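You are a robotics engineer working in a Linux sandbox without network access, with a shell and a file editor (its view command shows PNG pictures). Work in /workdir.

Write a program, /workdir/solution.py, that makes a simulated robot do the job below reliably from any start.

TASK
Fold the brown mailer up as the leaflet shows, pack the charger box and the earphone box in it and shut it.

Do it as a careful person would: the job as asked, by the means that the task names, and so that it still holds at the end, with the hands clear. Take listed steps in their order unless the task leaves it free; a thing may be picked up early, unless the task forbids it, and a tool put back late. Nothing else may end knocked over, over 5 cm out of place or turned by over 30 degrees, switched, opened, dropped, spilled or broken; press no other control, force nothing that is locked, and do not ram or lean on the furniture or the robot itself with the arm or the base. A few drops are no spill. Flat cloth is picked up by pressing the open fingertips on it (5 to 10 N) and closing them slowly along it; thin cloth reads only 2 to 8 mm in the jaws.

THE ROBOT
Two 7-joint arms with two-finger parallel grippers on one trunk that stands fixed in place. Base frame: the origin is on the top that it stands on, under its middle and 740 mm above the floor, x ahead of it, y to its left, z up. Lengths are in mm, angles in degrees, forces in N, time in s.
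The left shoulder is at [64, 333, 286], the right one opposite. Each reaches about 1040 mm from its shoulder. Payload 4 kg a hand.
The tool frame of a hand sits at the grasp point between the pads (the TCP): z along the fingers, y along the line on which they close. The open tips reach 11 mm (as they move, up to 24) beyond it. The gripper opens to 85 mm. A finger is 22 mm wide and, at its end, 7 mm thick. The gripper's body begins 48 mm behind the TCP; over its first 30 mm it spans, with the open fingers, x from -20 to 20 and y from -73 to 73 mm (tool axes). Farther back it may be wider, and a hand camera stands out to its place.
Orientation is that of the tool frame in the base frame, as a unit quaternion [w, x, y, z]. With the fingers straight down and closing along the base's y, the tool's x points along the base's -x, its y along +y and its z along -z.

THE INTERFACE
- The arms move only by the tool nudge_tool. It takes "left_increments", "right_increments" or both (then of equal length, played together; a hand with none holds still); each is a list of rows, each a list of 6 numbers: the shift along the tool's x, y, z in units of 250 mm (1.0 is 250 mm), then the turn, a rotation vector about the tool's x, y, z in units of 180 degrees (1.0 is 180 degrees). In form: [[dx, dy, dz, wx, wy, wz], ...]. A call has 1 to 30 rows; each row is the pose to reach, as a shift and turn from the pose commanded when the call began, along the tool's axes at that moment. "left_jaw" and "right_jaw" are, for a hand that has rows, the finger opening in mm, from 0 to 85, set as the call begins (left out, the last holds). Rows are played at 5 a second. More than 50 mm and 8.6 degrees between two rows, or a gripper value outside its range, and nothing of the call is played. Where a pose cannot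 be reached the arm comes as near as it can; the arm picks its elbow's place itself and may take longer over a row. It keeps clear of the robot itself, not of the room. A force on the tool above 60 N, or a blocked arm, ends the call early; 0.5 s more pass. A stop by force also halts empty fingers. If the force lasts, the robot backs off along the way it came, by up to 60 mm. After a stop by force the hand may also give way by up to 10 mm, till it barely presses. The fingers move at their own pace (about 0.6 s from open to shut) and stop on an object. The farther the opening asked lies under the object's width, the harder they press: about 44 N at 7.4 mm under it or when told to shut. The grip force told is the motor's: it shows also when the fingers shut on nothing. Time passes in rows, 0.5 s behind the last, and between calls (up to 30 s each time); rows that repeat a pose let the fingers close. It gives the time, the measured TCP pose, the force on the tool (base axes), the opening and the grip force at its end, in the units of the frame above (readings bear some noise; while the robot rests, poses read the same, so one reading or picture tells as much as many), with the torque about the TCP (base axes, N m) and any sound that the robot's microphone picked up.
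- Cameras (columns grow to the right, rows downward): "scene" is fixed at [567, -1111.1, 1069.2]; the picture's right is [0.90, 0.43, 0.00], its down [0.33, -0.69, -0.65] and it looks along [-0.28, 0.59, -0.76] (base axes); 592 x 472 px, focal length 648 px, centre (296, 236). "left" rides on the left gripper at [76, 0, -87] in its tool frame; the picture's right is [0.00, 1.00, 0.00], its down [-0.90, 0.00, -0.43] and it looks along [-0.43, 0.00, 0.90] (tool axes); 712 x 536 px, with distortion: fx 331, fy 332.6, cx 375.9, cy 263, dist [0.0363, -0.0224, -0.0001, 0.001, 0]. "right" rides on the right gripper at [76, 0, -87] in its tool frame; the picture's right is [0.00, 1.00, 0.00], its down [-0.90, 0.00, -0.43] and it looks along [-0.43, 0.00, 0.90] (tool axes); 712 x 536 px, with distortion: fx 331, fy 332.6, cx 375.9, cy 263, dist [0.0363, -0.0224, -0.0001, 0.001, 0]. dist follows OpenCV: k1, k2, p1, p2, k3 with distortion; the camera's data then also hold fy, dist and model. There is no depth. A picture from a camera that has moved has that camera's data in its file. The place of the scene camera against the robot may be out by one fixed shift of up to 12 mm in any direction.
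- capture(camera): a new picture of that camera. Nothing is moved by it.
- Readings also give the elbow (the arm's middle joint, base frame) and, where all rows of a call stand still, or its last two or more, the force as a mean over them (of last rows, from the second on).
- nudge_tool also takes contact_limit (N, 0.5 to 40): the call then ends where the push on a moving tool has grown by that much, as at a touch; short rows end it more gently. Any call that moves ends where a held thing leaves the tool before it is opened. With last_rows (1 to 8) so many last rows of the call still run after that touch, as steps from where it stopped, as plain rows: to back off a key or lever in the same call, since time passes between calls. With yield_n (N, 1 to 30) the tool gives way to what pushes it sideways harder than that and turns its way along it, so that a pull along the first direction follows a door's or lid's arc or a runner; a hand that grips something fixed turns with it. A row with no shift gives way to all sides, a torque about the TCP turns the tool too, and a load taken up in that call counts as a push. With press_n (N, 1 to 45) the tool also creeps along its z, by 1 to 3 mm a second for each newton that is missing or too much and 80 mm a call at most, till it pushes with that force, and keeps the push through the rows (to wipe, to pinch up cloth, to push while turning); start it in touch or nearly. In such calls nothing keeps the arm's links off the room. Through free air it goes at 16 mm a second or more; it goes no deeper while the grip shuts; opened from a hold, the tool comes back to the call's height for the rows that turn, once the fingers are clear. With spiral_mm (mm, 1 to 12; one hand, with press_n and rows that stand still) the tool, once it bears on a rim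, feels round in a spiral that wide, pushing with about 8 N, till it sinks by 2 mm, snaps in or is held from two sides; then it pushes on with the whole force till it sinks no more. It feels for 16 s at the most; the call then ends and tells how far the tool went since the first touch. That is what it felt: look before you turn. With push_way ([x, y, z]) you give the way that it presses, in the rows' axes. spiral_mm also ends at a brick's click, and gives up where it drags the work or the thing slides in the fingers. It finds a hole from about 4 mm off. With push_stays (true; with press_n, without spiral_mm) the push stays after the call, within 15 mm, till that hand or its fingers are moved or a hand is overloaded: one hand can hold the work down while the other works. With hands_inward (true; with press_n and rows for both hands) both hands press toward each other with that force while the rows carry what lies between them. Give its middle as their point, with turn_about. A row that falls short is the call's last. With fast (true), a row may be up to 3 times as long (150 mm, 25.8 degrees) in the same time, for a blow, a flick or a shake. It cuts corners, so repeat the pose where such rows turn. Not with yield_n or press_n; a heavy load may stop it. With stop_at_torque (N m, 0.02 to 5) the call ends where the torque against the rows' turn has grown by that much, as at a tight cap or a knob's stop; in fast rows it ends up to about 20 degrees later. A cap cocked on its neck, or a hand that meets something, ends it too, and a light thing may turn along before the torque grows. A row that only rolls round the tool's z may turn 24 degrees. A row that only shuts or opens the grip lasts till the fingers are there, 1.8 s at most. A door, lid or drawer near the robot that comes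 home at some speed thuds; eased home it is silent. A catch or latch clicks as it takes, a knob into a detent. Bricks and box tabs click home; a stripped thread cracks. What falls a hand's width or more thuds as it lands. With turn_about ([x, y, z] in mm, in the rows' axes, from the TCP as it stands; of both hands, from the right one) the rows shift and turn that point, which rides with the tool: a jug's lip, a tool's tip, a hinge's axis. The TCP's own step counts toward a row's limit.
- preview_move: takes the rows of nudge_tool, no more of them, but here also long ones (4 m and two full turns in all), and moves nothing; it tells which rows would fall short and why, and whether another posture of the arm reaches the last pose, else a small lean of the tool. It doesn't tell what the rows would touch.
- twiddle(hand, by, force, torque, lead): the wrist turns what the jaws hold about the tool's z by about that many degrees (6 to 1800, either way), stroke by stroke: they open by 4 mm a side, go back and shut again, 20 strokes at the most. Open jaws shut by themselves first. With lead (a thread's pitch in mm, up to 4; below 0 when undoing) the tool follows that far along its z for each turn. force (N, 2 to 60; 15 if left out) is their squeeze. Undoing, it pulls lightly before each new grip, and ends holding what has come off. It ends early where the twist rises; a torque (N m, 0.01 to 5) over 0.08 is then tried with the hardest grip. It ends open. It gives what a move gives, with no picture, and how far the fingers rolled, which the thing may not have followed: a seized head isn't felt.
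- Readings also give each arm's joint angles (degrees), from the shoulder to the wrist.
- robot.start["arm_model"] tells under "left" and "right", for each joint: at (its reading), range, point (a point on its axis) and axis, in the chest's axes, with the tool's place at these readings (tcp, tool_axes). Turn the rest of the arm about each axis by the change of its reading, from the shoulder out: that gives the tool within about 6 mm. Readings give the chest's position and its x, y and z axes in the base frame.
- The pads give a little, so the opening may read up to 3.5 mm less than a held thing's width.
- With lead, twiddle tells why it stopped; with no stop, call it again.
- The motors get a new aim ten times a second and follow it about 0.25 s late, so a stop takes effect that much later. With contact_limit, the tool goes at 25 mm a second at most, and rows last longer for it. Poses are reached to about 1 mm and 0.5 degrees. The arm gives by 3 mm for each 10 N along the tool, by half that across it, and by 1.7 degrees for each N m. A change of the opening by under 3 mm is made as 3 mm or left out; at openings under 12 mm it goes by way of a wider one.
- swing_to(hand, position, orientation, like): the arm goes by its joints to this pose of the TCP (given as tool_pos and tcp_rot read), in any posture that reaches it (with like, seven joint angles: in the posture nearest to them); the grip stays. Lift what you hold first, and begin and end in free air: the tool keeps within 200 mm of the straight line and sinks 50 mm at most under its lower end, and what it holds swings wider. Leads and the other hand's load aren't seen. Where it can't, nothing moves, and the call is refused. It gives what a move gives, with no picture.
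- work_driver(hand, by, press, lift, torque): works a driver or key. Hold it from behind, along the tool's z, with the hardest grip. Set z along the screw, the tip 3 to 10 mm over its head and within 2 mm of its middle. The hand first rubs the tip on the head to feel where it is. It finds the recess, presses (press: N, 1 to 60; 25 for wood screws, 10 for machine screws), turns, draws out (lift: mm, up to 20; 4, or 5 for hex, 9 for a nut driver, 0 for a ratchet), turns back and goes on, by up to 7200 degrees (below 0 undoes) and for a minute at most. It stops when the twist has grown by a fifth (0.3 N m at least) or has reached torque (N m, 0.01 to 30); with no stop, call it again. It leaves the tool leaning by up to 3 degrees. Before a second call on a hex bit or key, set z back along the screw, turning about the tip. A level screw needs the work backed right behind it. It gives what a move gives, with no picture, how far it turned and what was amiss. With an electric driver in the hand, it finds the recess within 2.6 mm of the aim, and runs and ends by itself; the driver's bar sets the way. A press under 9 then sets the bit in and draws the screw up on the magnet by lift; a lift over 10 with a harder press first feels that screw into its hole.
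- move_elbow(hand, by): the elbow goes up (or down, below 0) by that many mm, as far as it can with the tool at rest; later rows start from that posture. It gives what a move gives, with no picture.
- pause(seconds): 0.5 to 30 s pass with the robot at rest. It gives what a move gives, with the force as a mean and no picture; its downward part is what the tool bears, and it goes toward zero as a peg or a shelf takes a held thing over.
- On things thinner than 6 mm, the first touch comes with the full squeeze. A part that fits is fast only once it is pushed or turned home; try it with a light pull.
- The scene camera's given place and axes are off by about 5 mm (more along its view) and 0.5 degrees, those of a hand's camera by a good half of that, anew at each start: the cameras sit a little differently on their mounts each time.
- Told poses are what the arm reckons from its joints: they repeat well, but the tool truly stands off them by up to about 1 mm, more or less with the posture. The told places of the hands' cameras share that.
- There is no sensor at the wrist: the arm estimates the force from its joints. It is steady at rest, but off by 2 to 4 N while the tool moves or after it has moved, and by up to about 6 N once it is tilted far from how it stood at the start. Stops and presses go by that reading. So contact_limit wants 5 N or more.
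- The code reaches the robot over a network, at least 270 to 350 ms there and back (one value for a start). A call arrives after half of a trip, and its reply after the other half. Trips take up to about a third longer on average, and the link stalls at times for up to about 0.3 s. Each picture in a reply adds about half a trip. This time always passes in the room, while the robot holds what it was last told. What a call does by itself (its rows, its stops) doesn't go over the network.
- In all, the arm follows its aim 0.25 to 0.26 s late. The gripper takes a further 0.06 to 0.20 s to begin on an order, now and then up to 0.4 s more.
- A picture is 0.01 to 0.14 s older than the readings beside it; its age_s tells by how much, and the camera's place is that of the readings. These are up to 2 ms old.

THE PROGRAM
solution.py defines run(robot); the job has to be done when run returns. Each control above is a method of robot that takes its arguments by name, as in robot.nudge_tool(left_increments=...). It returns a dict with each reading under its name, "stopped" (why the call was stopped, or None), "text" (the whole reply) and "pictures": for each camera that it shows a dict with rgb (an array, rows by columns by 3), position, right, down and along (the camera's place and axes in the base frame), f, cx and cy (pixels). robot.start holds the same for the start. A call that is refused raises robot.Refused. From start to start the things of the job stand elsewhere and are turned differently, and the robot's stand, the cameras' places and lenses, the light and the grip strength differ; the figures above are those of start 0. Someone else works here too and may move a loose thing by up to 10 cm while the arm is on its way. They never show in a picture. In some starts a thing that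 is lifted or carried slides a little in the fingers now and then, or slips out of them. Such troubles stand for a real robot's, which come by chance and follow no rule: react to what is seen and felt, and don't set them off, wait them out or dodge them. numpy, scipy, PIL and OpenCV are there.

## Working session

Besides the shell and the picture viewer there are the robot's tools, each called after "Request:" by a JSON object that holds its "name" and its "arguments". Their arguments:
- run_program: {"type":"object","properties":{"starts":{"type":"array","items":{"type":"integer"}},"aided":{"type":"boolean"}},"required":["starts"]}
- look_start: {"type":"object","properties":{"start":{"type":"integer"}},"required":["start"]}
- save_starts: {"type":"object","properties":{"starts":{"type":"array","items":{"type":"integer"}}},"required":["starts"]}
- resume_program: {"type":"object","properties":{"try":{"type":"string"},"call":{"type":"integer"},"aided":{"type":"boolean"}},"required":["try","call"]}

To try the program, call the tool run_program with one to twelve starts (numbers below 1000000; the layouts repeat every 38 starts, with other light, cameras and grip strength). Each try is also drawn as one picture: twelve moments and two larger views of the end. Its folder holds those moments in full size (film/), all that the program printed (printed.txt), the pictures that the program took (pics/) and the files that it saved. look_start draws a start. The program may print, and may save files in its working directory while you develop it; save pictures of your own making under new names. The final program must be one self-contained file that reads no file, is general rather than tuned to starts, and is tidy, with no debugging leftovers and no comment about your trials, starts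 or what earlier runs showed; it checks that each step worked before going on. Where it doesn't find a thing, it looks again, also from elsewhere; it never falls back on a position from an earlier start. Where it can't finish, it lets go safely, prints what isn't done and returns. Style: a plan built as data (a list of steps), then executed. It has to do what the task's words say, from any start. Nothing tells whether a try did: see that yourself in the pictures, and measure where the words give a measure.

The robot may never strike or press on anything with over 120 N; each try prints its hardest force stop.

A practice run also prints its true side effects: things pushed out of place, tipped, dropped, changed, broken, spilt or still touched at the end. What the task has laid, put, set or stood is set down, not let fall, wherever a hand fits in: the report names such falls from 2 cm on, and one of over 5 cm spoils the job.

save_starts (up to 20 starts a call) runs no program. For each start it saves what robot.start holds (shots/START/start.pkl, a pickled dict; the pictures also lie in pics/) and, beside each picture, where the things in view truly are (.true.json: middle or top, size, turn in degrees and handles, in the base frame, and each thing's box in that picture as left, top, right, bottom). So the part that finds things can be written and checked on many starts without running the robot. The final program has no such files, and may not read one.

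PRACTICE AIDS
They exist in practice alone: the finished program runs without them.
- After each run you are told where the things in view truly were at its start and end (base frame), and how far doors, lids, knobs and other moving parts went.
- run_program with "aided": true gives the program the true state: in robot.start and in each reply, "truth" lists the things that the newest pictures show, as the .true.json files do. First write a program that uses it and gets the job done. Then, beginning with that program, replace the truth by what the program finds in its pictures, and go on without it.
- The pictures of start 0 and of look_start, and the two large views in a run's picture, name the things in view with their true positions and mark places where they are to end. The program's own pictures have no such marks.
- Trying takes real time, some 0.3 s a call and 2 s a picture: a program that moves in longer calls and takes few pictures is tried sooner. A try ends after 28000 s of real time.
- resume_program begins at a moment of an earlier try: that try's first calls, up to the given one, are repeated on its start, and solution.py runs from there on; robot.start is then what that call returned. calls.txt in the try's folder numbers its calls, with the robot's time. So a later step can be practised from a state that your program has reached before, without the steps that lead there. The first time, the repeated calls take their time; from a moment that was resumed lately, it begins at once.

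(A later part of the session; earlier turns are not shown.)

```bash
cd /workdir; cat src/p1_robot.py
```

```text
"""Fold the brown mailer, pack the charger box and the earphone box, and shut it.

Lengths are in mm and angles in degrees.  A hand's pose is seven numbers: the place of the
closed fingertips (x, y, z), the heading of the tool's x axis, the lean of the tool's body
away from the vertical (toward x, toward y) and the opening of the jaws.
"""
import itertools
from dataclasses import dataclass, field

import cv2
import numpy as np
from scipy.optimize import least_squares
from scipy.sparse import coo_matrix
from scipy.sparse.csgraph import dijkstra
from scipy.spatial import ConvexHull
from scipy.spatial.transform import Rotation

# ---------------------------------------------------------------- geometry

X, Y, Z, YAW, LEAN_X, LEAN_Y, JAW = range(7)
UP = np.array([0.0, 0.0, 1.0])


def sin(angle):
    return np.sin(np.radians(angle))


def cos(angle):
    return np.cos(np.radians(angle))


def heading(x, y):
    return np.degrees(np.arctan2(y, x))


def wrap(angle):
    return (angle + 180.0) % 360.0 - 180.0


def norm(vectors):
    return np.sqrt(np.einsum("...i,...i", vectors, vectors))


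def stack(*parts):
    return np.stack(np.broadcast_arrays(*parts), -1).astype(float)


def turned(xy, angle):
    c, s = cos(angle), sin(angle)
    return stack(c * xy[..., 0] - s * xy[..., 1], s * xy[..., 0] + c * xy[..., 1])


def to_base(place, points):
    """Points given in the frame of a place on the table (x, y, heading), in the base frame."""
    xy = turned(points, place[..., 2]) + place[..., :2]
    return stack(xy[..., 0], xy[..., 1], points[..., 2])


def to_local(place, points):
    xy = turned(points[..., :2] - place[..., :2], -place[..., 2])
    return stack(xy[..., 0], xy[..., 1], points[..., 2])


def pose(x, y, z, yaw, lean=0.0, toward=0.0, jaw=0.0):
    return stack(x, y, z, yaw, lean * cos(toward), lean * sin(toward), jaw)


def placed(place, poses):
    """Hand poses given in the frame of a place, in the base frame."""
    tip = to_base(place, poses[..., :3])
    lean = turned(poses[..., LEAN_X:JAW], place[..., 2])
    return stack(tip[..., 0], tip[..., 1], tip[..., 2], poses[..., YAW] + place[..., 2],
                 lean[..., 0], lean[..., 1], poses[..., JAW])


def shifted(poses, x=0.0, y=0.0, z=0.0):
    return poses + np.array([x, y, z, 0, 0, 0, 0])


def with_jaw(poses, jaw):
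    poses = poses.copy()
    poses[..., JAW] = jaw
    return poses


def hand_axes(poses):
    """The tool's x axis, its side and its way from the fingertips to the wrist, as rows."""
    lean = np.hypot(poses[..., LEAN_X], poses[..., LEAN_Y])
    toward = heading(poses[..., LEAN_X], poses[..., LEAN_Y])
    up = stack(sin(lean) * cos(toward), sin(lean) * sin(toward), cos(lean))
    ahead = stack(cos(toward) * cos(lean), sin(toward) * cos(lean), -sin(lean))
    aside = stack(-sin(toward), cos(toward), 0.0)
    c, s = cos(poses[..., YAW] - toward)[..., None], sin(poses[..., YAW] - toward)[..., None]
    return np.stack([c * ahead + s * aside, c * aside - s * ahead, up], -2)


def tool_frame(hand_pose):
    """The TCP and the rotation matrix of the tool frame."""
    x, side, up = hand_axes(hand_pose)
    return hand_pose[:3] + TIP * up, np.stack([x, -side, -up], 1)


def pose_of(tcp, quaternion, jaw):
    matrix = Rotation.from_quat(np.roll(quaternion, -1)).as_matrix()
    up = -matrix[:, 2]
    lean, toward = np.degrees(np.arccos(min(up[2], 1.0))), heading(up[0], up[1])
    unturned = hand_axes(pose(0, 0, 0, 0, lean, toward))
    yaw = heading(matrix[:, 0] @ unturned[0], matrix[:, 0] @ unturned[1])
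    return pose(*(np.asarray(tcp) - TIP * up), yaw, lean, toward, jaw)


def box_gap(points, low, high):
    """Signed distance from points to an axis-aligned box."""
    out = np.maximum(low - points, points - high)
    return norm(np.maximum(out, 0.0)) + np.minimum(out.max(-1), 0.0)


def rod_gap(points, start, end):
    along = end - start
    share = np.clip((points - start) @ along / (along @ along), 0.0, 1.0)
    return norm(points - start - share[..., None] * along)


# ---------------------------------------------------------------- the robot's body

HANDS = ("left", "right")
OTHER = {"left": "right", "right": "left"}
SIGN = {"left": 1.0, "right": -1.0}
SHOULDER = {hand: np.array([60.0, 330.0 * SIGN[hand], 286.0]) for hand in HANDS}
UPPER_ARM, FOREARM, HAND_LENGTH = 421.0, 314.0, 335.0
TIP = 24.0                                  # from the TCP to the closed fingertips
GIVE_ALONG, GIVE_ACROSS = 0.3, 0.8          # mm a newton, at the fingertips

# Balls that cover a hand: x, side, height, radius, sideways shift for each mm of opening.
HAND_BALLS = np.array(
    [(0, s * y, h, r, s * k) for s in (1, -1) for y, h, r, k in (
        (1, 13, 13, 0.53), (4, 34, 14, 0.5), (22, 60, 18, 0.3), (41, 86, 20, 0.1),
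        (22, 108, 24, 0.05))]
    + [(80, 0, 122, 23, 0), (52, 0, 140, 18, 0), (58, 22, 175, 25, 0), (58, -22, 175, 25, 0),
       (-42, 0, 124, 22, 0), (0, 0, 148, 42, 0), (0, 0, 192, 42, 0), (0, 0, 238, 42, 0),
       (0, 0, 286, 45, 0), (0, 0, 335, 50, 0)], float)
FOREARM_SHARES = np.array([0.25, 0.5, 0.75, 1.0])
UPPER_ARM_SHARES = np.array([0.2, 0.4, 0.6, 0.8])
RADII = np.r_[HAND_BALLS[:, 3], 46, 46, 48, 58, 50, 50, 50, 50]
IN_HAND = len(HAND_BALLS)

# Rods that cover what stands still: start, end, radius.
STAND = [(np.array(a, float), np.array(b, float), r) for a, b, r in (
    ((60, 330, 0), (60, 330, 290), 52), ((60, -330, 0), (60, -330, 290), 52),
    ((0, 0, 0), (0, 0, 50), 48), ((-70, 0, 95), (42, 0, 95), 32),
    ((-10, 0, 90), (-125, 0, 620), 24), ((-90, 0, 680), (-60, 0, 690), 80))]


def hand_balls(poses, axes=None):
    axes = hand_axes(poses) if axes is None else axes
    spread = HAND_BALLS[:, 1] + HAND_BALLS[:, 4] * poses[..., JAW, None]
    return poses[..., None, :3] + stack(HAND_BALLS[:, 0], spread, HAND_BALLS[:, 2]) @ axes


def posture(hand, poses):
    """With the elbow up: the arm's balls, its room to the joints' limits, its last joint."""
    axes = hand_axes(poses)
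    up = axes[..., 2, :]
    wrist = poses[..., :3] + HAND_LENGTH * up
    span = wrist - SHOULDER[hand]
    length = norm(span)
    way = heading(span[..., 0], span[..., 1])
    out = np.hypot(span[..., 0], span[..., 1])
    bend = (UPPER_ARM ** 2 + length ** 2 - FOREARM ** 2) / (2 * UPPER_ARM * length)
    rise = heading(out, span[..., 2]) + np.degrees(np.arccos(np.clip(bend, -1, 1)))
    elbow = SHOULDER[hand] + UPPER_ARM * stack(cos(rise) * cos(way), cos(rise) * sin(way),
                                               sin(rise))
    forearm = (wrist - elbow) / norm(wrist - elbow)[..., None]
    across = stack(-sin(way), cos(way), 0.0)
    tilt = -(up * forearm).sum(-1)
    joint6 = np.degrees(np.arccos(np.clip(tilt, -1, 1)))
    joint5 = heading(-(up * np.cross(across, forearm)).sum(-1), -(up * across).sum(-1))
    joint7 = heading((axes[..., 0, :] * forearm).sum(-1), (axes[..., 1, :] * forearm).sum(-1))
    room = np.min([length - 250, 728 - length, out - 110, 2 * (114 - joint6), 3 * (joint6 - 6),
                   115 - np.abs(joint5), 1.5 * (170 - np.abs(joint7))], 0)
    balls = np.concatenate([
        hand_balls(poses, axes),
        wrist[..., None, :] + FOREARM_SHARES[:, None] * (elbow - wrist)[..., None, :],
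        elbow[..., None, :] + UPPER_ARM_SHARES[:, None] * (SHOULDER[hand] - elbow)[..., None, :]],
        -2)
    return balls, room, joint7


def stand_gap(balls):
    """The gap from an arm's hand and forearm to the arms' bases and the mast."""
    moving = slice(0, IN_HAND + len(FOREARM_SHARES))
    return np.min([(rod_gap(balls[..., moving, :], a, b) - RADII[moving]).min(-1) - r
                   for a, b, r in STAND], 0)


def mutual_gap(one, other):
    square = ((one ** 2).sum(-1)[..., :, None] + (other ** 2).sum(-1)[..., None, :]
              - 2 * one @ np.swapaxes(other, -1, -2))
    gaps = np.sqrt(np.maximum(square, 0.0))
    return (gaps - RADII[:one.shape[-2], None] - RADII[:other.shape[-2]]).min((-1, -2))


def way_from_base(hand, poses):
    wrist = poses[..., :3] + HAND_LENGTH * hand_axes(poses)[..., 2, :] - SHOULDER[hand]
    return heading(wrist[..., 0], wrist[..., 1])


def unwound(hand, hand_pose, twist=None):
    """The same pose, its heading counted so that the wrist's dead angle is never crossed."""
    hand_pose = hand_pose.copy()
    twist = posture(hand, hand_pose)[2] if twist is None else twist
    near = way_from_base(hand, hand_pose) - twist
    hand_pose[YAW] = near + wrap(hand_pose[YAW] - near)
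    return hand_pose


def steps_between(start, end, step, turn):
    change = end - start
    return int(np.ceil(max(norm(change[:3]) / step, norm(change[LEAN_X:JAW]) / turn,
                           norm(change[YAW:JAW]) / turn, 1e-6)))


def dense(keys, step=45.0, turn=8.0):
    """Poses along straight lines through the keys, without the first key."""
    path = []
    for start, end in zip(keys, keys[1:]):
        count = steps_between(start, end, step, turn)
        path += [start + (end - start) * (k + 1) / count for k in range(count)]


class Halt(Exception):
    """The step at hand can't go on."""


class Arms:
    """Plays hand poses on the robot and keeps track of what each hand was last told."""

    def __init__(self, robot):
        self.robot = robot
        self.reading = robot.start
        self.told = {hand: self.measured(hand) for hand in HANDS}
        for hand in HANDS:
            self.told[hand][JAW] = min(self.told[hand][JAW], 85.0)
        self.sounds = []

    def measured(self, hand):
        found = pose_of(self.reading[hand + "_tool_pos"], self.reading[hand + "_tcp_rot"],
                        self.gap(hand))
        return unwound(hand, found, SIGN[hand] * self.reading[hand + "_joint angles"][6])

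    def gap(self, hand):
        return self.reading[hand + "_finger_gap"]

    def force(self, hand):
        return np.array(self.reading[hand + "_contact_force"])

    def settle(self, hand):
        """In free air, count from where the hand truly is."""
        self.told[hand][:JAW] = self.measured(hand)[:JAW]

    def take(self, reply):
        self.reading = reply
        if reply.get("sound"):
            self.sounds.append(str(reply["sound"]))

    def rows(self, hand, path):
        tcp, matrix = tool_frame(self.told[hand])
        frames = [tool_frame(p) for p in path]
        return [np.r_[(p - tcp) @ matrix / 250,
                      Rotation.from_matrix(matrix.T @ m).as_rotvec() / np.pi].tolist()
                for p, m in frames]

    def play(self, paths, **options):
        """Play dense paths, one a hand.  Returns why they were stopped, or None."""
        count = max(len(path) for path in paths.values())
        paths = {hand: path[np.minimum(np.arange(count), len(path) - 1)]
                 for hand, path in paths.items()}
        start = 0
        while start < count:
            end = min(start + 30, count)
            for hand, path in paths.items():
                same = ((path[start:end, JAW] == path[start, JAW])
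                        & (np.abs(path[start:end, YAW] - path[start, YAW]) < 140))
                end = start + (len(same) if same.all() else int(same.argmin()))
            call = dict(options)
            for hand, path in paths.items():
                call[hand + "_increments"] = self.rows(hand, path[start:end])
                if path[start, JAW] != self.told[hand][JAW]:
                    call[hand + "_jaw"] = float(path[start, JAW])
            self.take(self.robot.nudge_tool(**call))
            for hand, path in paths.items():
                self.told[hand] = path[end - 1].copy()
                if self.reading["stopped"]:
                    self.settle(hand)
            if self.reading["stopped"]:
                return self.reading["stopped"]
            start = end
        return None

    def path(self, hand, keys, step=45.0, turn=8.0):
        """A dense path from the hand's pose through the keys; the jaws change at once."""
        path, last = [], self.told[hand]
        for key in np.reshape(keys, (-1, 7)):
            key = unwound(hand, key)
            path.append(with_jaw(dense([last, key], step, turn), key[JAW]))
            last = key
        return np.concatenate(path)

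    def move(self, hand, keys, step=45.0, turn=8.0, **options):
        return self.play({hand: self.path(hand, keys, step, turn)}, **options)

    def wait(self, seconds):
        self.take(self.robot.pause(seconds=seconds))
```

```bash
cd /workdir; cat src/p2_world.py; cat src/p3_steps.py
```

```text
# ---------------------------------------------------------------- the things
# The mailer's own frame: u to the right, v toward the lid, from the middle of its floor.

@dataclass
class Panel:
    parent: str
    hinge: np.ndarray       # a point of its crease on the flat blank
    outward: float          # heading from the crease to its free end
    outline: np.ndarray

    def __post_init__(self):
        self.hinge = np.array([*self.hinge, CARD / 2])
        self.outline = np.array([(u, v, CARD / 2) for u, v in self.outline], float)
        self.sides = ConvexHull(self.outline[:, :2]).equations

    def gap(self, points):
        """Distance from points, given on the flat blank, to the panel."""
        aside = (points[..., :2] @ self.sides[:, :2].T + self.sides[:, 2]).max(-1)
        return np.hypot(np.maximum(aside, 0), points[..., 2] - CARD / 2) - CARD / 2


def mirrored(half):
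    return half + [(-u, v) for u, v in reversed(half)]


def blank():
    """The panels of the flat blank, parents first."""
    panels = {
        "floor": Panel("", (0, 0), 0, mirrored([(98.3, -56.5), (98.3, 56.5)])),
        "front wall": Panel("floor", (0, -56.5), -90, mirrored(
            [(0, -109), (7, -112), (10, -119), (95, -119), (95, -56.5)])),
        "back wall": Panel("floor", (0, 56.5), 90, mirrored([(95, 56.5), (95, 119.4)])),
        "lid": Panel("back wall", (0, 119.4), 90, mirrored([(86.9, 119.4), (86.9, 228.9)])),
        "flap": Panel("lid", (0, 228.9), 90, mirrored(
            [(84, 228.9), (84, 268), (79, 280), (67, 285)]))}
    ear = [(95, 59), (145, 59), (145, 102), (123, 117), (95, 117)]
    for side, s in SIDES.items():
        def add(name, parent, hinge, outline):
            panels[f"{side} {name}"] = Panel(parent, (s * hinge, 0), 90 - 90 * s,
                                             [(s * u, v) for u, v in outline])
        add("front ear", "front wall", 95, [(u, -v) for u, v in ear])
        add("back ear", "back wall", 95, ear)
        add("wing", "lid", 86.9, [(86.9, 121), (100, 124.4), (117, 136.4), (132, 154.4),
                                  (143, 171.4), (143, 203), (86.9, 222)])
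        add("outer wall", "floor", 98.3, [(98.3, -57), (161.3, -57), (161.3, 57), (98.3, 57)])
        add("wall top", f"{side} outer wall", 161.3,
            [(161.3, -54), (168.2, -54), (168.2, 54), (161.3, 54)])
        add("inner wall", f"{side} wall top", 168.2,
            [(168.2, -53), (230, -51), (230, 51), (168.2, 53)])
    return panels


CARD = 3.0
SIDES = {"left": -1, "right": 1}
PANELS = blank()
FLAT = {name: 0.0 for name in PANELS}
BOXES = {"charger box": np.array([98.0, 52.0, 20.0]), "earphone box": np.array([78.0, 50.0, 18.0])}
TABLE = np.array([700.0, 375.0])            # half sizes; the wall runs along its +y edge
LEAFLET = np.array([210.0, 96.5, 265.0])    # half sizes and height; it faces -y
LEAFLET_RAKE = 26.8                         # its board leans back by this much


def panel_frames(folds):
    """For each panel, the rotation and shift that take it from the flat blank to its place."""
    frames = {"": (np.eye(3), np.zeros(3))}
    for name, panel in PANELS.items():
        axis = np.array([sin(panel.outward), -cos(panel.outward), 0.0])
        turn = cv2.Rodrigues(axis * np.radians(folds[name]))[0]
        matrix, shift = frames[panel.parent]
        frames[name] = matrix @ turn, matrix @ (panel.hinge - turn @ panel.hinge) + shift
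    return frames


def outlines(folds):
    frames = panel_frames(folds)
    return {name: panel.outline @ frames[name][0].T + frames[name][1]
            for name, panel in PANELS.items()}


def card_gap(balls, folds, names=PANELS):
    """The gap from each ball, given in the mailer's frame, to those panels."""
    frames = panel_frames(folds)
    return np.min([PANELS[name].gap((balls - frames[name][1]) @ frames[name][0])
                   for name in names], 0) - RADII[:balls.shape[-2]]


def card_points(folds):
    """Points all round the panels' edges."""
    points = []
    for outline in outlines(folds).values():
        for a, b in zip(outline, np.roll(outline, -1, 0)):
            points += list(np.linspace(a, b, int(norm(b - a) // 35) + 1, endpoint=False))
    return thinned(np.array(points), 18)


def thinned(points, spacing):
    return points[np.unique(np.round(points / spacing), axis=0, return_index=True)[1]]


@dataclass
class Scene:
    """Where things stand; each place is x, y and a heading."""
    table: np.ndarray = None
    leaflet: np.ndarray = None
    mailer: np.ndarray = None
    folds: dict = field(default_factory=FLAT.copy)
    boxes: dict = field(default_factory=dict)       # those that lie on the table
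    packed: list = field(default_factory=list)

    def room_gap(self, points):
        """Distance from points to the wall and the leaflet."""
        gap = TABLE[1] - to_local(self.table, points)[..., 1]
        if self.leaflet is None:
            return gap
        p = to_local(self.leaflet, points)
        board = p[..., 2] * sin(LEAFLET_RAKE) - (p[..., 1] + LEAFLET[1]) * cos(LEAFLET_RAKE)
        return np.minimum(gap, np.maximum(board, box_gap(p, -LEAFLET, LEAFLET)))

    def box_gap(self, points, name):
        half = BOXES[name] * [0.5, 0.5, 1.0]
        return box_gap(to_local(self.boxes[name], points), -half, half)

    def inset(self, points):
        """How far points lie within the table's edges."""
        return (TABLE - np.abs(to_local(self.table, points)[..., :2])).min(-1)

    def reach(self, hand, poses):
        """For poses of a hand: its arm's balls, the room that it has, its last joint."""
        balls, room, twist = posture(hand, poses)
        near = room > -15
        some = balls[near]
        room[near] = np.min([room[near], stand_gap(some) - 8,
                             (self.room_gap(some) - RADII).min(-1) - 8], 0)
        return balls, room, twist


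# ---------------------------------------------------------------- the steps of the job
# All poses here are in the mailer's frame.  One hand works, the other holds the card down.

@dataclass
class Stroke:
    keys: np.ndarray
    step: float = 12.0      # mm a row
    dwell: float = 0.0      # seconds to stay at its end

    def __post_init__(self):
        self.keys = np.reshape(self.keys, (-1, 7))


@dataclass
class Fold:
    """A step that folds panels: the ways to work it, and where the card may be held."""
    name: str
    ways: list              # each a list of strokes that begins and ends in free air
    holds: np.ndarray
    sets: dict              # the angles at which it leaves its panels
    passes: list = ()       # angles on the way, of which the holding hand keeps clear
    spare: list = ()        # panels of which the working hand keeps clear
    leaned_on: list = ()    # panels that may touch the holding hand

    def prepare(self, before):
        """Work out which ways go with which holds, given the folds made before."""
        self.before, self.after = before, {**before, **self.sets}
        paths = [dense(np.concatenate([s.keys for s in way]), 25, 15) for way in self.ways]
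        self.samples = np.array([path[spread_out(path, 6)] for path in paths])
        holding = hand_balls(self.holds)
        names = [name for name in PANELS if name not in self.leaned_on]
        gripped = self.holds[:, JAW] > 0
        clear = np.min([card_gap(holding, {**before, **angles}, [name])
                        .min(-1, initial=99, where=holding[..., 2] > 28)
                        + 6 * (name in SPRINGY) + 99 * (gripped & (name == "front wall"))
                        for angles in ({}, self.sets, *self.passes) for name in names], 0)
        self.fits = np.array([mutual_gap(hand_balls(path)[:, None], holding).min(0)
                              for path in paths]) - ARMS_APART
        if self.spare:
            self.fits = np.minimum(self.fits, [
                [5 * card_gap(hand_balls(path), before, self.spare).min() + 30] for path in paths])
        self.fits = np.minimum(self.fits, 10 * clear + 10)
        ways, holds = self.fits.max(1) > 0, self.fits.max(0) > 0
        self.ways = [way for way, good in zip(self.ways, ways) if good]
        self.samples, self.holds = self.samples[ways], self.holds[holds]
        self.fits = self.fits[ways][:, holds]
        self.awkward = 0.05 * (norm(self.samples[..., LEAN_X:JAW]).min(-1)[:, None]
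                               + norm(self.holds[:, LEAN_X:JAW]))

    def rooms(self, scene, places):
        return best_ways(scene, self, places)[:, 0]


ARMS_APART = 14.0
HOLD_FORCE = 20.0
GRIP_HEIGHT, GRIP_OPENING = 32.0, 34.0
SPRINGY = ("lid", "flap", "left wing", "right wing")


def spread_out(path, count):
    """Indices of a few poses that stand for a whole path."""
    marks = hand_balls(path)[:, [0, -1]].reshape(len(path), -1)
    chosen = [int(path[:, Z].argmin())]
    while len(chosen) < count:
        chosen.append(int(norm(marks[:, None] - marks[chosen]).min(1).argmax()))
    return sorted(chosen)


def sunk(poses):
    """How far the fingertips' lowest corner lies under their middle."""
    axes = hand_axes(poses)
    return 11 * np.abs(axes[..., 0, 2]) + 7 * np.abs(axes[..., 1, 2])


def drawn_back(poses, by):
    """The same poses, drawn back along the tool."""
    poses = poses.copy()
    poses[..., :3] += by * hand_axes(poses)[..., 2, :]
    return poses


def holds_at(spots, leans=None):
    """Poses that touch the card at these spots, with the hand leaning and turned all ways."""
    if leans is None:
        leans = [(0, 0)] + [(lean, toward) for lean in (16, 30) for toward in range(0, 360, 45)]
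    poses = np.array([pose(u, v, CARD, toward + yaw, lean, toward) for u, v in spots
                      for lean, toward in leans for yaw in (0, 90, 180, 270)])
    poses[:, Z] += sunk(poses)
    return poses


def grips_on(name, spots, leans):
    """Poses that pinch the upright front wall or flap, leaning along it."""
    v = PANELS[name].hinge[1]
    return np.array([pose(u, v, GRIP_HEIGHT, yaw, lean, 0, GRIP_OPENING) for u in spots
                     for lean in leans for yaw in (0, 180)])


def holds_in_tray(s):
    """Holds at one end of the tray: on its floor, or by its front wall."""
    leans = [(0, 0)] + [(lean, toward) for lean in (14, 26) for toward in range(0, 360, 45)]
    return np.r_[holds_at([(s * 40, -5), (s * 68, -8)], leans),
                 grips_on("front wall", (s * 25, s * 52), s * np.array([-10, 0, 12, 24, 36]))]


def pressing(hold, force):
    """The pose to ask for so that the hand, giving way, bears straight down with that force."""
    up = hand_axes(hold)[2]
    give = GIVE_ACROSS * UP + (GIVE_ALONG - GIVE_ACROSS) * up[2] * up
    return shifted(hold, *(-force * give))


@dataclass
class Blade:
    """The shut fingers set across a crease; they touch the card with their inner edge."""
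    origin: tuple           # a point of the crease
    outward: float
    camera_out: bool
    along: float            # lean along the crease

    def at(self, out, z, lean=0.0):
        """The pose with that edge so far out from the crease, the hand leaning outward."""
        tilt = turned(stack(lean, self.along), self.outward)
        key = stack(0, 0, 0, self.outward + (0 if self.camera_out else 180),
                    tilt[..., 0], tilt[..., 1], 0)
        across = hand_axes(key)[..., 0, :] * (1 if self.camera_out else -1)
        edge = to_base(np.array([*self.origin, self.outward]), stack(out, 0, z))
        tip = edge + 11 * across + UP * 7 * abs(sin(self.along))
        return key * np.ones(tip.shape[:-1] + (1,)) + np.pad(tip, [(0, 0)] * (tip.ndim - 1) + [(0, 4)])

    def on(self, angle, radius, lean=0.0):
        """The pose with that edge on the underside of a panel folded to that angle."""
        return self.at(*underside(angle, radius), lean)


def underside(angle, radius):
    return (radius * cos(angle) + CARD / 2 * sin(angle),
            radius * sin(angle) + CARD / 2 * (1 - cos(angle)))


def blades(origins, outward, alongs=(-20, 0, 20)):
    return [Blade(origin, outward, camera_out, along) for origin in origins
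            for camera_out in (True, False) for along in alongs]


def pick_up(blade, length, angle):
    """Strokes that lift a flat panel by its edge, let it sink back and get the fingers under."""
    turn = np.linspace(0, angle, 8)
    clear = length + 9
    return [Stroke([blade.at(clear, 45), blade.at(clear, 10)], 30),
            Stroke([blade.at(clear, 0), blade.at(length - 4.5, 0)], 4),
            Stroke(blade.on(turn, length - 4.5), 7),
            Stroke([blade.at(length * cos(angle) + 14, length * sin(angle) - 10),
                    blade.at(clear, 16), blade.at(clear, 3), blade.at(length - 3, 3)], 10)]


def crease(blade, length, most, dwell, lean):
    """Fold a flat panel over to that angle and let it spring back."""
    rising, over = np.arange(20, 91, 10), np.linspace(90, most, 8)
    out, z = underside(rising, length)
    back = np.linspace(most, 80, 6)
    leaning = lambda angle: lean * np.clip((angle - 80) / 50, 0, 1)
    return pick_up(blade, length, 48) + [
        Stroke(np.r_[blade.at(out - 2, z - 14), blade.on(over, length - 13, leaning(over))],
               12, dwell),
        Stroke(np.r_[blade.on(back, length - 13, leaning(back)),
                     [blade.at(length, length - 13), blade.at(length, length + 30)]], 18)]


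def crease_step(name, length, spots, most, dwell, rest, held):
    panel = PANELS[name]
    origins = [panel.hinge[:2] + spot for spot in np.array(spots, float)]
    ways = [crease(blade, length, most, dwell, lean)
            for blade in blades(origins, panel.outward) for lean in (0, 18)[:1 + (most > 120)]]
    return Fold(name, ways, holds_at(held), {name: rest}, [{name: 120}, {name: most}])


def flap_step():
    return crease_step("flap", 56, [(-35, 0), (35, 0)], 118, 0, 58,
                       [(u, 152) for u in (-50, 0, 50)])


def wing_step(side):
    s = SIDES[side]
    return crease_step(f"{side} wing", 56, [(0, 187)], 170, 4, 96,
                       [(-s * u, v) for u, v in ((25, 150), (25, 195), (55, 170))])


def front_step():
    return crease_step("front wall", 62.5, [(-45, 0), (45, 0)], 168, 3, 93,
                       [(u, 22) for u in (-60, 0, 60)])


def back_step():
    """Raise the lid, slide down to the back wall and fold that over.

    The lid meets the holding hand on the way, which sets it leaning back.
    """
    ways = []
    for blade in [Blade((u, 56.5), 90, True, along) for u in (0,) for along in (-20, 0, 20)]:
        turn = np.linspace(0, 1, 9)
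        wall, lid = 68 * turn, 98 * turn
        out, z = 63 * cos(wall) + 109.5 * cos(lid), 63 * sin(wall) + 109.5 * sin(lid)
        over = np.linspace(90, 168, 8)
        ways.append([
            Stroke([blade.at(235, 60, 30), blade.at(215, 14, 30)], 30),
            Stroke(np.r_[blade.at(out - 2, np.maximum(z - 18, 14), 30),
                         [blade.at(8, 85, 30), blade.on(88, 44, 30)]], 18),
            Stroke(blade.on(over, 44, 30), 8, 4),
            Stroke(np.r_[blade.on(over[::-1], 44, 30),
                         [blade.at(50, 25, 30), blade.at(170, 25, 30), blade.at(190, 60, 30)]], 14)])
    leans = [(np.hypot(ahead, aside), heading(aside, -ahead))
             for ahead in (16,) for aside in (-20, 0, 20)]
    holds = holds_at([(u, -27) for u in (-35, 0, 35)], leans)
    holds = holds[np.abs(holds[:, X] + 150 * sin(holds[:, LEAN_X])) < 40]
    return Fold("back wall", ways, holds, {"back wall": 92, "lid": -35},
                leaned_on=["lid", "flap", "left wing", "right wing", "front wall"])


def ear_step(side, end):
    """Push an ear round its upright crease."""
    s, e = SIDES[side], (1 if end == "back" else -1)
    turn = np.r_[np.arange(-20, 160, 20), 164]
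    push = stack(-s * sin(turn), -e * cos(turn), 0)
    spot = stack(s * (95 + 34 * cos(turn)), e * (56.5 - 34 * sin(turn)), 27)
    finger = np.array([(x, y, h) for x in (-11, 11) for y, h in
                       ((7, 0), (-7, 0), (13, 6), (-13, 6), (13, 30), (-13, 30))], float)
    out, along = 90 - 90 * s, -90 * e
    swing = np.interp(turn, (30, 164), (out, out + wrap(along - out)))
    leans = [(0, 0), (18, out), (18, 90), (18, -90), (20, swing), (28, swing)]
    ways = []
    for yaw, (lean, toward) in itertools.product(range(0, 360, 45), leans):
        arc = pose(0 * turn, 0, 0, yaw, lean, toward)
        width = (finger @ hand_axes(arc) * push[:, None]).sum(-1).max(-1) + CARD / 2
        arc[:, :3] = spot - push * width[:, None]
        away = shifted(arc[4], s * 8)
        ways.append([Stroke([drawn_back(arc[0], 65), arc[0]], 30), Stroke(arc, 12, 2),
                     Stroke([*arc[:4:-1], away, drawn_back(away, 65)], 20)])
    name = f"{side} {end} ear"
    return Fold(name, ways, holds_in_tray(-s), {name: 90},
                spare=["lid", "flap", f"{side} wing"])


def side_step(side):
    """Lift a side, curl it over the ears and push it down inside till its tabs click."""
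    s = SIDES[side]
    outer = np.array([2, 8, 18, 30, 45, 62, 78, 86, 89, 90])
    inner = np.array([20, 35, 48, 60, 70, 74, 74, 78, 84, 92])
    top, end = outer + inner / 2, outer + inner
    out, z = underside(end, np.interp(end, (89, 90, 180), (62, 48, 42)))
    out = out + 63 * cos(outer) + 6.9 * cos(top) - 69.9 - 2 * (end < 90)
    z = z + 63 * sin(outer) + 6.9 * sin(top) - 14 * (end < 90)
    ways = []
    for blade in blades([(s * 168.2, 0)], 90 - 90 * s, (-16 * s, -8 * s, 0)):
        inside = lambda u, height: blade.at(u - 22 - 168.2, height, -4)
        ways.append(pick_up(blade, 62, 70) + [
            Stroke([*blade.at(out, z), inside(70, 42), inside(76, 24), inside(93, 17)], 9, 0.5),
            Stroke([inside(74, 18), inside(70, 100)], 25)])
    names = [f"{side} {part}" for part in ("outer wall", "wall top", "inner wall")]
    return Fold(f"{side} side", ways, holds_in_tray(-s), dict.fromkeys(names, 90))
```

```bash
cd /workdir; cat src/p4_planner.py; cat /tmp/t3.py; cat dev/lib0.py; cat dev/vis0.py
```

```text
# ---------------------------------------------------------------- where and how to work

AMPLE = 30.0                # room beyond this counts for little
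ENOUGH = 8.0                # with this much room a step is done where the mailer lies
MOVE_COST, GRIP_COST = 700.0, 400.0
GRID_AXES = np.arange(80, 681, 40.0), np.arange(-720, 721, 40.0), np.arange(-180, 180, 15.0)
GRID = np.stack(np.meshgrid(*GRID_AXES, indexing="ij"), -1).reshape(-1, 3)
GRID_SHAPE = tuple(len(axis) for axis in GRID_AXES)
FLOOR_CORNERS = PANELS["floor"].outline * [0.8, 0.8, 1]


def in_chunks(function, items, size):
    parts = [function(items[k:k + size]) for k in range(0, max(len(items), 1), size)]
    return np.concatenate(parts)


def lying_room(scene, places, points):
    """The room that card with these edge points has at each place."""
    raised = points[points[:, 2] > 8]

    def room(some):
        gaps = [scene.room_gap(to_base(some[:, None], points)).min(-1) - 12,
                scene.inset(to_base(some[:, None], FLOOR_CORNERS)).min(-1)]
        upright = to_base(some[:, None], raised)
        return np.min(gaps + [rod_gap(upright, a, b).min(-1, initial=999) - r - 8
                              for a, b, r in STAND[:5]], 0)
    return in_chunks(room, places, 2000)


def swept_card(step):
    """Edge points of the card on its way through a step."""
    states = [{name: angle + share * (step.after[name] - angle)
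               for name, angle in step.before.items()} for share in (0, 0.2, 0.6, 1)]
    return thinned(np.concatenate([card_points(folds) for folds in states]), 24)


def best_ways(scene, step, places, held=None):
    """For each place: room, working hand, way and hold.  A hold already taken is favoured."""
    def best(some):
        found = np.zeros((len(some), 4))
        found[:, 0] = -99
        for index, hand in enumerate(HANDS):
            work, work_room, twist = scene.reach(hand, placed(some[:, None, None], step.samples))
            work_room = np.where(np.ptp(twist, axis=-1) < 180, work_room.min(-1), -99)
            rows = np.flatnonzero(work_room.max(-1) > -10)
            holds = placed(some[rows, None], step.holds)
            hold, hold_room, _ = scene.reach(OTHER[hand], holds)
            hold_room = np.minimum(hold_room, scene.inset(holds[..., :3]) - 12)
            rooms = np.broadcast_arrays(work_room[rows, :, None], hold_room[:, None], step.fits)
            merit = (np.minimum(np.min(rooms, 0), AMPLE)
                     + 0.02 * np.minimum(rooms, 70).sum(0) - step.awkward)
            if held is not None and held[0] == OTHER[hand]:
                merit = merit + 12 * ((norm(step.holds - held[1]) < 1) & (merit > ENOUGH))
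            merit = merit.reshape(len(rows), step.fits.size)
            top = np.argsort(-merit, -1)[:, :8 if len(places) > 1 else 200]
            ways, takes = np.unravel_index(top, step.fits.shape)
            line = np.arange(len(rows))[:, None]
            apart = mutual_gap(work[rows[:, None], ways], hold[line, takes, None]).min(-1)
            merit = merit[line, top] - np.maximum(AMPLE - apart + ARMS_APART, 0) + np.maximum(
                AMPLE - step.fits[ways, takes], 0)
            pick = line[:, 0], merit.argmax(-1)
            better = merit[pick] > found[rows, 0]
            found[rows[better]] = stack(merit[pick], index, ways[pick], takes[pick])[better]
        return found

    found = np.zeros((len(places), 4))
    found[:, 0] = np.minimum(lying_room(scene, places, swept_card(step)), 99)
    rows = np.flatnonzero(found[:, 0] > -10)
    lying = found[rows, 0]
    found[rows] = in_chunks(best, places[rows], 60)
    found[rows, 0] = np.minimum(found[rows, 0], 2 * lying + 6)
    return found


def cost_of(room):
    return np.where(room > 0, 0.6 * np.maximum(AMPLE - room, 0) ** 2, np.inf)


def within_reach(scene):
    spans = np.array([norm(GRID[:, :2] - SHOULDER[hand][:2]) for hand in HANDS])
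    return (spans.max(0) < 900) & (spans.min(0) > 150) & (scene.inset(GRID * [1, 1, 0]) > 45)


def outlook(scene, steps):
    """For each step and each place of the grid, what it costs to do it there and go on."""
    rows = np.flatnonzero(within_reach(scene))
    costs, onward = {}, np.zeros(len(GRID))
    for step in reversed(steps):
        cost = np.full(len(GRID), np.inf)
        cost[rows] = cost_of(step.rooms(scene, GRID[rows]))
        costs[step.name] = cost + onward
        onward = np.minimum(costs[step.name], min(costs[step.name].min() + MOVE_COST, 1e5))
    return costs


def handles(folds):
    """The grips by which the mailer can be drawn over the table: (hand, pose) each."""
    names = ["front wall"] if folds["front wall"] > 40 else ["flap"] if folds["flap"] > 40 else []
    return [(hand, grip) for name in names for hand in HANDS
            for grip in grips_on(name, (0,), (-26, 0, 26))]


def drag_room(scene, hand, grip, places, points):
    _, room, twist = scene.reach(hand, placed(places, grip))
    return np.minimum(room, lying_room(scene, places, points) + 5), twist


def between(start, end, step=20.0, turn=6.0):
    count = int(max(norm(end[:2] - start[:2]) / step, abs(end[2] - start[2]) / turn)) + 1
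    return np.linspace(start, end, count + 1)


def plan_drag(scene, costs):
    """The legs, (hand, grip, places) each, that take the mailer to the best place in reach."""
    grips, points = handles(scene.folds), card_points(scene.folds)
    rows = np.flatnonzero(scene.inset(GRID * [1, 1, 0]) > 45)
    lying = lying_room(scene, GRID[rows], points)
    rows, lying = rows[lying > 0], lying[lying > 0]
    count, places = len(rows), GRID[rows]
    index = np.full(len(GRID), -1)
    index[rows] = np.arange(count)
    index = np.pad(index.reshape(GRID_SHAPE), ((1, 1), (1, 1), (0, 0)), constant_values=-1)
    pairs = np.concatenate([stack(index, np.roll(index, shift, (0, 1, 2))).reshape(-1, 2)
                            for shift in itertools.product((-1, 0, 1), repeat=3) if any(shift)])
    a, b = pairs[pairs.min(1) >= 0].astype(int).T
    length = lambda p, q: np.hypot(norm(p[..., :2] - q[..., :2]), 1.5 * wrap(p[..., 2] - q[..., 2]))
    source, first = count * (len(grips) + 1), length(places, scene.mailer)
    edges = []
    for layer, (hand, grip) in enumerate(grips, 1):
        _, room, twist = scene.reach(hand, placed(places, grip))
        worry = 0.4 * (1 + (np.maximum(AMPLE - np.minimum(room, lying), 0) / 12) ** 2)
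        good = (room[a] > 3) & (room[b] > 3) & (np.abs(twist[a] - twist[b]) < 60)
        nodes, free = layer * count + np.arange(count), np.flatnonzero(room > 3)
        edges += [stack(nodes[a], nodes[b], length(places[a], places[b]) * worry[b])[good],
                  stack(nodes, np.arange(count), 1.0)[free],
                  stack(np.arange(count), nodes, GRIP_COST + 150 * worry)[free]]
        _, here, twist_here = scene.reach(hand, placed(scene.mailer[None], grip))
        if here[0] > 0:
            near = free[(first[free] < 75) & (np.abs(twist[free] - twist_here) < 60)]
            edges.append(stack(source, nodes[near], first[near] + cost_of(here[0]) + 1))
    edges = np.concatenate(edges) if edges else np.zeros((0, 3))
    graph = coo_matrix((edges[:, 2], edges[:, :2].astype(int).T), (source + 1, source + 1))
    distance, previous = dijkstra(graph.tocsr(), indices=source, return_predecessors=True)
    total = distance[:count] + costs[rows]
    if not np.isfinite(total).any():
        raise Halt("there is no place within reach at which to go on")
    chain = [int(total.argmin())]
    while previous[chain[0]] != source:
        chain.insert(0, previous[chain[0]])
    legs, start = [], scene.mailer
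    for layer, nodes in itertools.groupby(chain, lambda node: node // count):
        if layer:
            way = np.array([start] + [places[node % count] for node in nodes])
            way[:, 2] = np.unwrap(way[:, 2], period=360)
            legs.append((*grips[layer - 1], straightened(scene, *grips[layer - 1], way, points)))
            start = way[-1]
    return legs


def straightened(scene, hand, grip, way, points):
    """The way with its corners cut wherever that leaves as much room."""
    rooms = drag_room(scene, hand, grip, way, points)[0]
    kept = [0]
    while kept[-1] < len(way) - 1:
        for end in range(len(way) - 1, kept[-1], -1):
            room, twist = drag_room(scene, hand, grip, between(way[kept[-1]], way[end]), points)
            if (room.min() > min(rooms[kept[-1]:end + 1].min() - 2, 20)
                    and np.abs(np.diff(twist)).max() < 60):
                break
        kept.append(end)
    return np.concatenate([between(way[i], way[j])[1:] for i, j in zip(kept, kept[1:])])


def rest_poses(hand):
    """Poses high up, all round the arm's base."""
    way = np.arange(-120, 121, 20.0)
    return np.concatenate([
        pose(SHOULDER[hand][0] + out * cos(way), SHOULDER[hand][1] + out * sin(way), z, way + yaw)
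        for out, z in ((300, 400), (380, 300)) for yaw in (-80, 0, 80)])


def path_room(scene, hand, path, other, load=0.0):
    """The room along a path through free air; other holds the balls of the other arm."""
    balls, room, twist = scene.reach(hand, path)
    gaps = [room, path[:, Z] - load - 4, -99 * (np.abs(np.diff(twist, prepend=twist[0])) > 90) + 99]
    gaps[2] = np.where(gaps[2] > 0, 99, -99)
    if other is not None:
        gaps.append(mutual_gap(balls, other) - ARMS_APART)
    low = np.concatenate([balls[:, :IN_HAND]], 1)
    if scene.mailer is not None:
        gaps.append(card_gap(to_local(scene.mailer, low), scene.folds).min(-1) - 8)
        if load:
            under = to_local(scene.mailer, path[:, None, :3])
            gaps.append(card_gap(under, scene.folds)[:, 0] + RADII[0] - 58)
    gaps += [(scene.box_gap(low, name) - RADII[:IN_HAND]).min(-1) - 5 - load for name in scene.boxes]
    return np.min(gaps, 0)


def plan_route(scene, hand, start, goal, other, load=0.0):
    """A dense path through free air, or None."""
    def raised(key, z):
        return shifted(key, z=max(z - key[Z], 0))

    def candidates():
        yield []
        for z in (110, 190, 270, 350):
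            yield [raised(start, z), raised(goal, z)]
            yield [drawn_back(start, max(z - start[Z], 0)), drawn_back(goal, max(z - goal[Z], 0))]
        rests = rest_poses(hand)
        rests = rests[scene.reach(hand, rests)[1] > 10]
        rests = np.array([unwound(hand, key) for key in rests])
        for via in rests[np.argsort(norm((rests - start)[:, :4]) + norm((rests - goal)[:, :4]))][:24]:
            for z in (150, 280):
                yield [drawn_back(start, max(z - start[Z], 0)), via,
                       drawn_back(goal, max(z - goal[Z], 0))]
        chance = np.random.default_rng(0)
        for _ in range(250):
            offsets = chance.normal(size=(2, 7)) * [70, 70, 70, 25, 10, 10, 0]
            yield [drawn_back(start, 50), raised(start, 200) + offsets[0],
                   raised(goal, 200) + offsets[1], drawn_back(goal, 50)]

    goal, best = unwound(hand, goal), (-4.0, None)
    for vias in candidates():
        keys = with_jaw(np.array([start, *vias, goal]), max(start[JAW], goal[JAW]))
        path = np.r_[keys[:1], dense(keys, 22, 8)]
        room = path_room(scene, hand, path, other, load)
        ramp = 2.0 * np.arange(len(path)) - 2
        spare = (room - np.minimum(10, np.minimum(room[0] + ramp, room[-1] + ramp[::-1]))).min()
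        if spare > best[0]:
            best = spare, with_jaw(dense(keys), goal[JAW])
        if spare >= 0:
            break
    return best[1]
import time,sys
for f in ('p1_robot','p2_world','p3_steps','p4_planner'): exec(open(f'src/{f}.py').read())
np.set_printoptions(precision=0,suppress=True,linewidth=200)
W={6:Scene(np.array([10,100,90.]),np.array([-250,150,90.]),np.array([224,64,57.])),
   24:Scene(np.array([345,-100,-45.]),np.array([455,-26,-42.]),np.array([256,-310,-117.]))}
W[24].table=np.array([455,-26,-45.])+[-.707*230+.707*100,-.707*230-.707*100,0]
for k,sc in W.items():
  f,fr=flap_step(),front_step()
  for s in(f,fr): s.prepare(FLAT)
  r=[s.rooms(sc,sc.mailer[None])[0] for s in(f,fr)]; print(k,r)
  first=[front_step(),flap_step(),wing_step('left'),wing_step('right')] if r[1]>r[0] else [flap_step(),wing_step('left'),wing_step('right'),front_step()]
  steps=first+[back_step()]+[ear_step(s,e) for s in SIDES for e in('front','back')]+[side_step(s) for s in ('right','left')]
  f=FLAT
  for s in steps: s.prepare(f); f=s.after
  t=time.time(); costs=outlook(sc,steps); print('outlook',time.time()-t,within_reach(sc).sum())
  for s in steps:
    b=best_ways(sc,s,sc.mailer[None])[0]
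    if b[0]<ENOUGH and s is not steps[0]:
        t=time.time(); legs=plan_drag(sc,costs[s.name]); sc.mailer=legs[-1][2][-1]
        print('   drag',[(h,g[3:5],len(p),p[-1]) for h,g,p in legs],'%.1fs'%(time.time()-t))
        b=best_ways(sc,s,sc.mailer[None])[0]
    print(s.name,np.isfinite(costs[s.name]).sum(),b,s.holds[int(b[3])],s.samples[int(b[2])][-1]); sc.folds=s.after
import numpy as np, cv2, json, pickle, time
from scipy.spatial.transform import Rotation as Rot
np.set_printoptions(precision=1, suppress=True, linewidth=200)
def q2R(q): return Rot.from_quat([q[1],q[2],q[3],q[0]]).as_matrix()
def R2q(R):
    q=Rot.from_matrix(R).as_quat(); return [float(q[3]),float(q[0]),float(q[1]),float(q[2])]
def Rz(a): return Rot.from_euler('z',a,degrees=True).as_matrix()
def Rx(a): return Rot.from_euler('x',a,degrees=True).as_matrix()
def Ry(a): return Rot.from_euler('y',a,degrees=True).as_matrix()
DOWN=np.diag([-1.,1,-1])
class Bot:
    def __init__(s,robot):
        s.r=robot; s.last=robot.start; s.cmd={}
        for h in('left','right'): s.sync(h)
    def meas(s,h): return np.array(s.last[h+'_tool_pos'],float), q2R(s.last[h+'_tcp_rot'])
    def sync(s,h): s.cmd[h]=s.meas(h)
    def go(s,goals,jaw={},step=45,astep=8,**kw):
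        paths={}
        for h,w in goals.items():
            if not isinstance(w,list): w=[w]
            p,R=s.cmd[h]; out=[]
            for p1,R1 in w:
                p1=np.array(p1,float); rv=Rot.from_matrix(R.T@R1).as_rotvec()
                n=max(1,int(np.ceil(max(np.linalg.norm(p1-p)/step,np.degrees(np.linalg.norm(rv))/astep))))
                for k in range(1,n+1): out.append((p+(p1-p)*k/n,R@Rot.from_rotvec(rv*k/n).as_matrix()))
                p,R=p1,R1
            paths[h]=out
        N=max(len(v) for v in paths.values())
        for v in paths.values(): v+= [v[-1]]*(N-len(v))
        for i in range(0,N,20):
            a=dict(kw)
            for h,v in paths.items():
                p0,R0=s.cmd[h]
                a[h+'_increments']=[[float(x) for x in np.r_[R0.T@(p-p0)/250,Rot.from_matrix(R0.T@R).as_rotvec()/np.pi]] for p,R in v[i:i+20]]
                if h in jaw: a[h+'_jaw']=jaw[h]
            s.last=s.r.nudge_tool(**a)
            for h,v in paths.items(): s.cmd[h]=v[i:i+20][-1]
            if s.last['stopped']:
                print('STOP',s.last['stopped'])
                for h in paths: s.sync(h)
                return False
        return True
SH={'right inner wall':'Ri','right wall top':'Rt','right outer wall':'Ro','right front ear':'Rfe','right back ear':'Rbe','right lid wing':'Rw','left inner wall':'Li','left wall top':'Lt','left outer wall':'Lo','left front ear':'Lfe','left back ear':'Lbe','left lid wing':'Lw','front wall':'F','back wall':'B','lid':'Lid','tuck flap':'T'}
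def tstr(r):
    out=[]
    for x in sorted(r.get('truth',[]),key=lambda x:SH.get(x['name'][13:],'')):
        n=x['name']
        if n=='brown mailer': out.append('M%s y%s t%s'%([int(v) for v in x['centre']],x['yaw'],x['tilt']))
        elif n[13:] in SH and abs(x['now'])>=1: out.append('%s=%d'%(SH[n[13:]],x['now']))
    return ' '.join(out)
def frame(r):
    m=[x for x in r['truth'] if x['name']=='brown mailer'][0]
    c=np.array(m['centre'],float); c[2]=0
    return c,Rz(m['yaw'])
TIP=24.
def tool(xdir,lean=0,leandir=None):
    """tool straight down with its x along the heading xdir; its body leans by lean toward the heading leandir"""
    R=Rz(xdir+180)@DOWN
    if lean: R=Rot.from_rotvec(np.radians(lean)*(Rz(leandir)@[0,1,0])).as_matrix()@R
    return R
import numpy as np, cv2, json
def loadpic(path):
    d=json.load(open(path[:-4]+'.json')); d={k:(np.array(v) if isinstance(v,list) else v) for k,v in d.items()}
    d['rgb']=cv2.imread(path)[:,:,::-1].copy(); return d
def project(c,P):
    d=P-c['position']; z=d@c['along']; x=d@c['right']/z; y=d@c['down']/z
    if 'dist' in c:
        k1,k2,p1,p2,k3=c['dist']; r2=np.minimum(x*x+y*y,2.2); g=1+k1*r2+k2*r2*r2+k3*r2**3
        x,y=x*g+2*p1*x*y+p2*(r2+2*x*x), y*g+p1*(r2+2*y*y)+2*p2*x*y
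    return np.stack([c['cx']+c['f']*x,c['cy']+c.get('fy',c['f'])*y],-1),z
def ortho(c,org,ex,ey,xr,yr,res):
    X,Y=np.meshgrid(np.arange(*xr,res),np.arange(yr[1],yr[0],-res))
    P=org+X[...,None]*ex+Y[...,None]*ey
    uv,z=project(c,P); uv[z<1]=-10
    return cv2.remap(c['rgb'],uv[...,0].astype('f4'),uv[...,1].astype('f4'),cv2.INTER_CUBIC)
```

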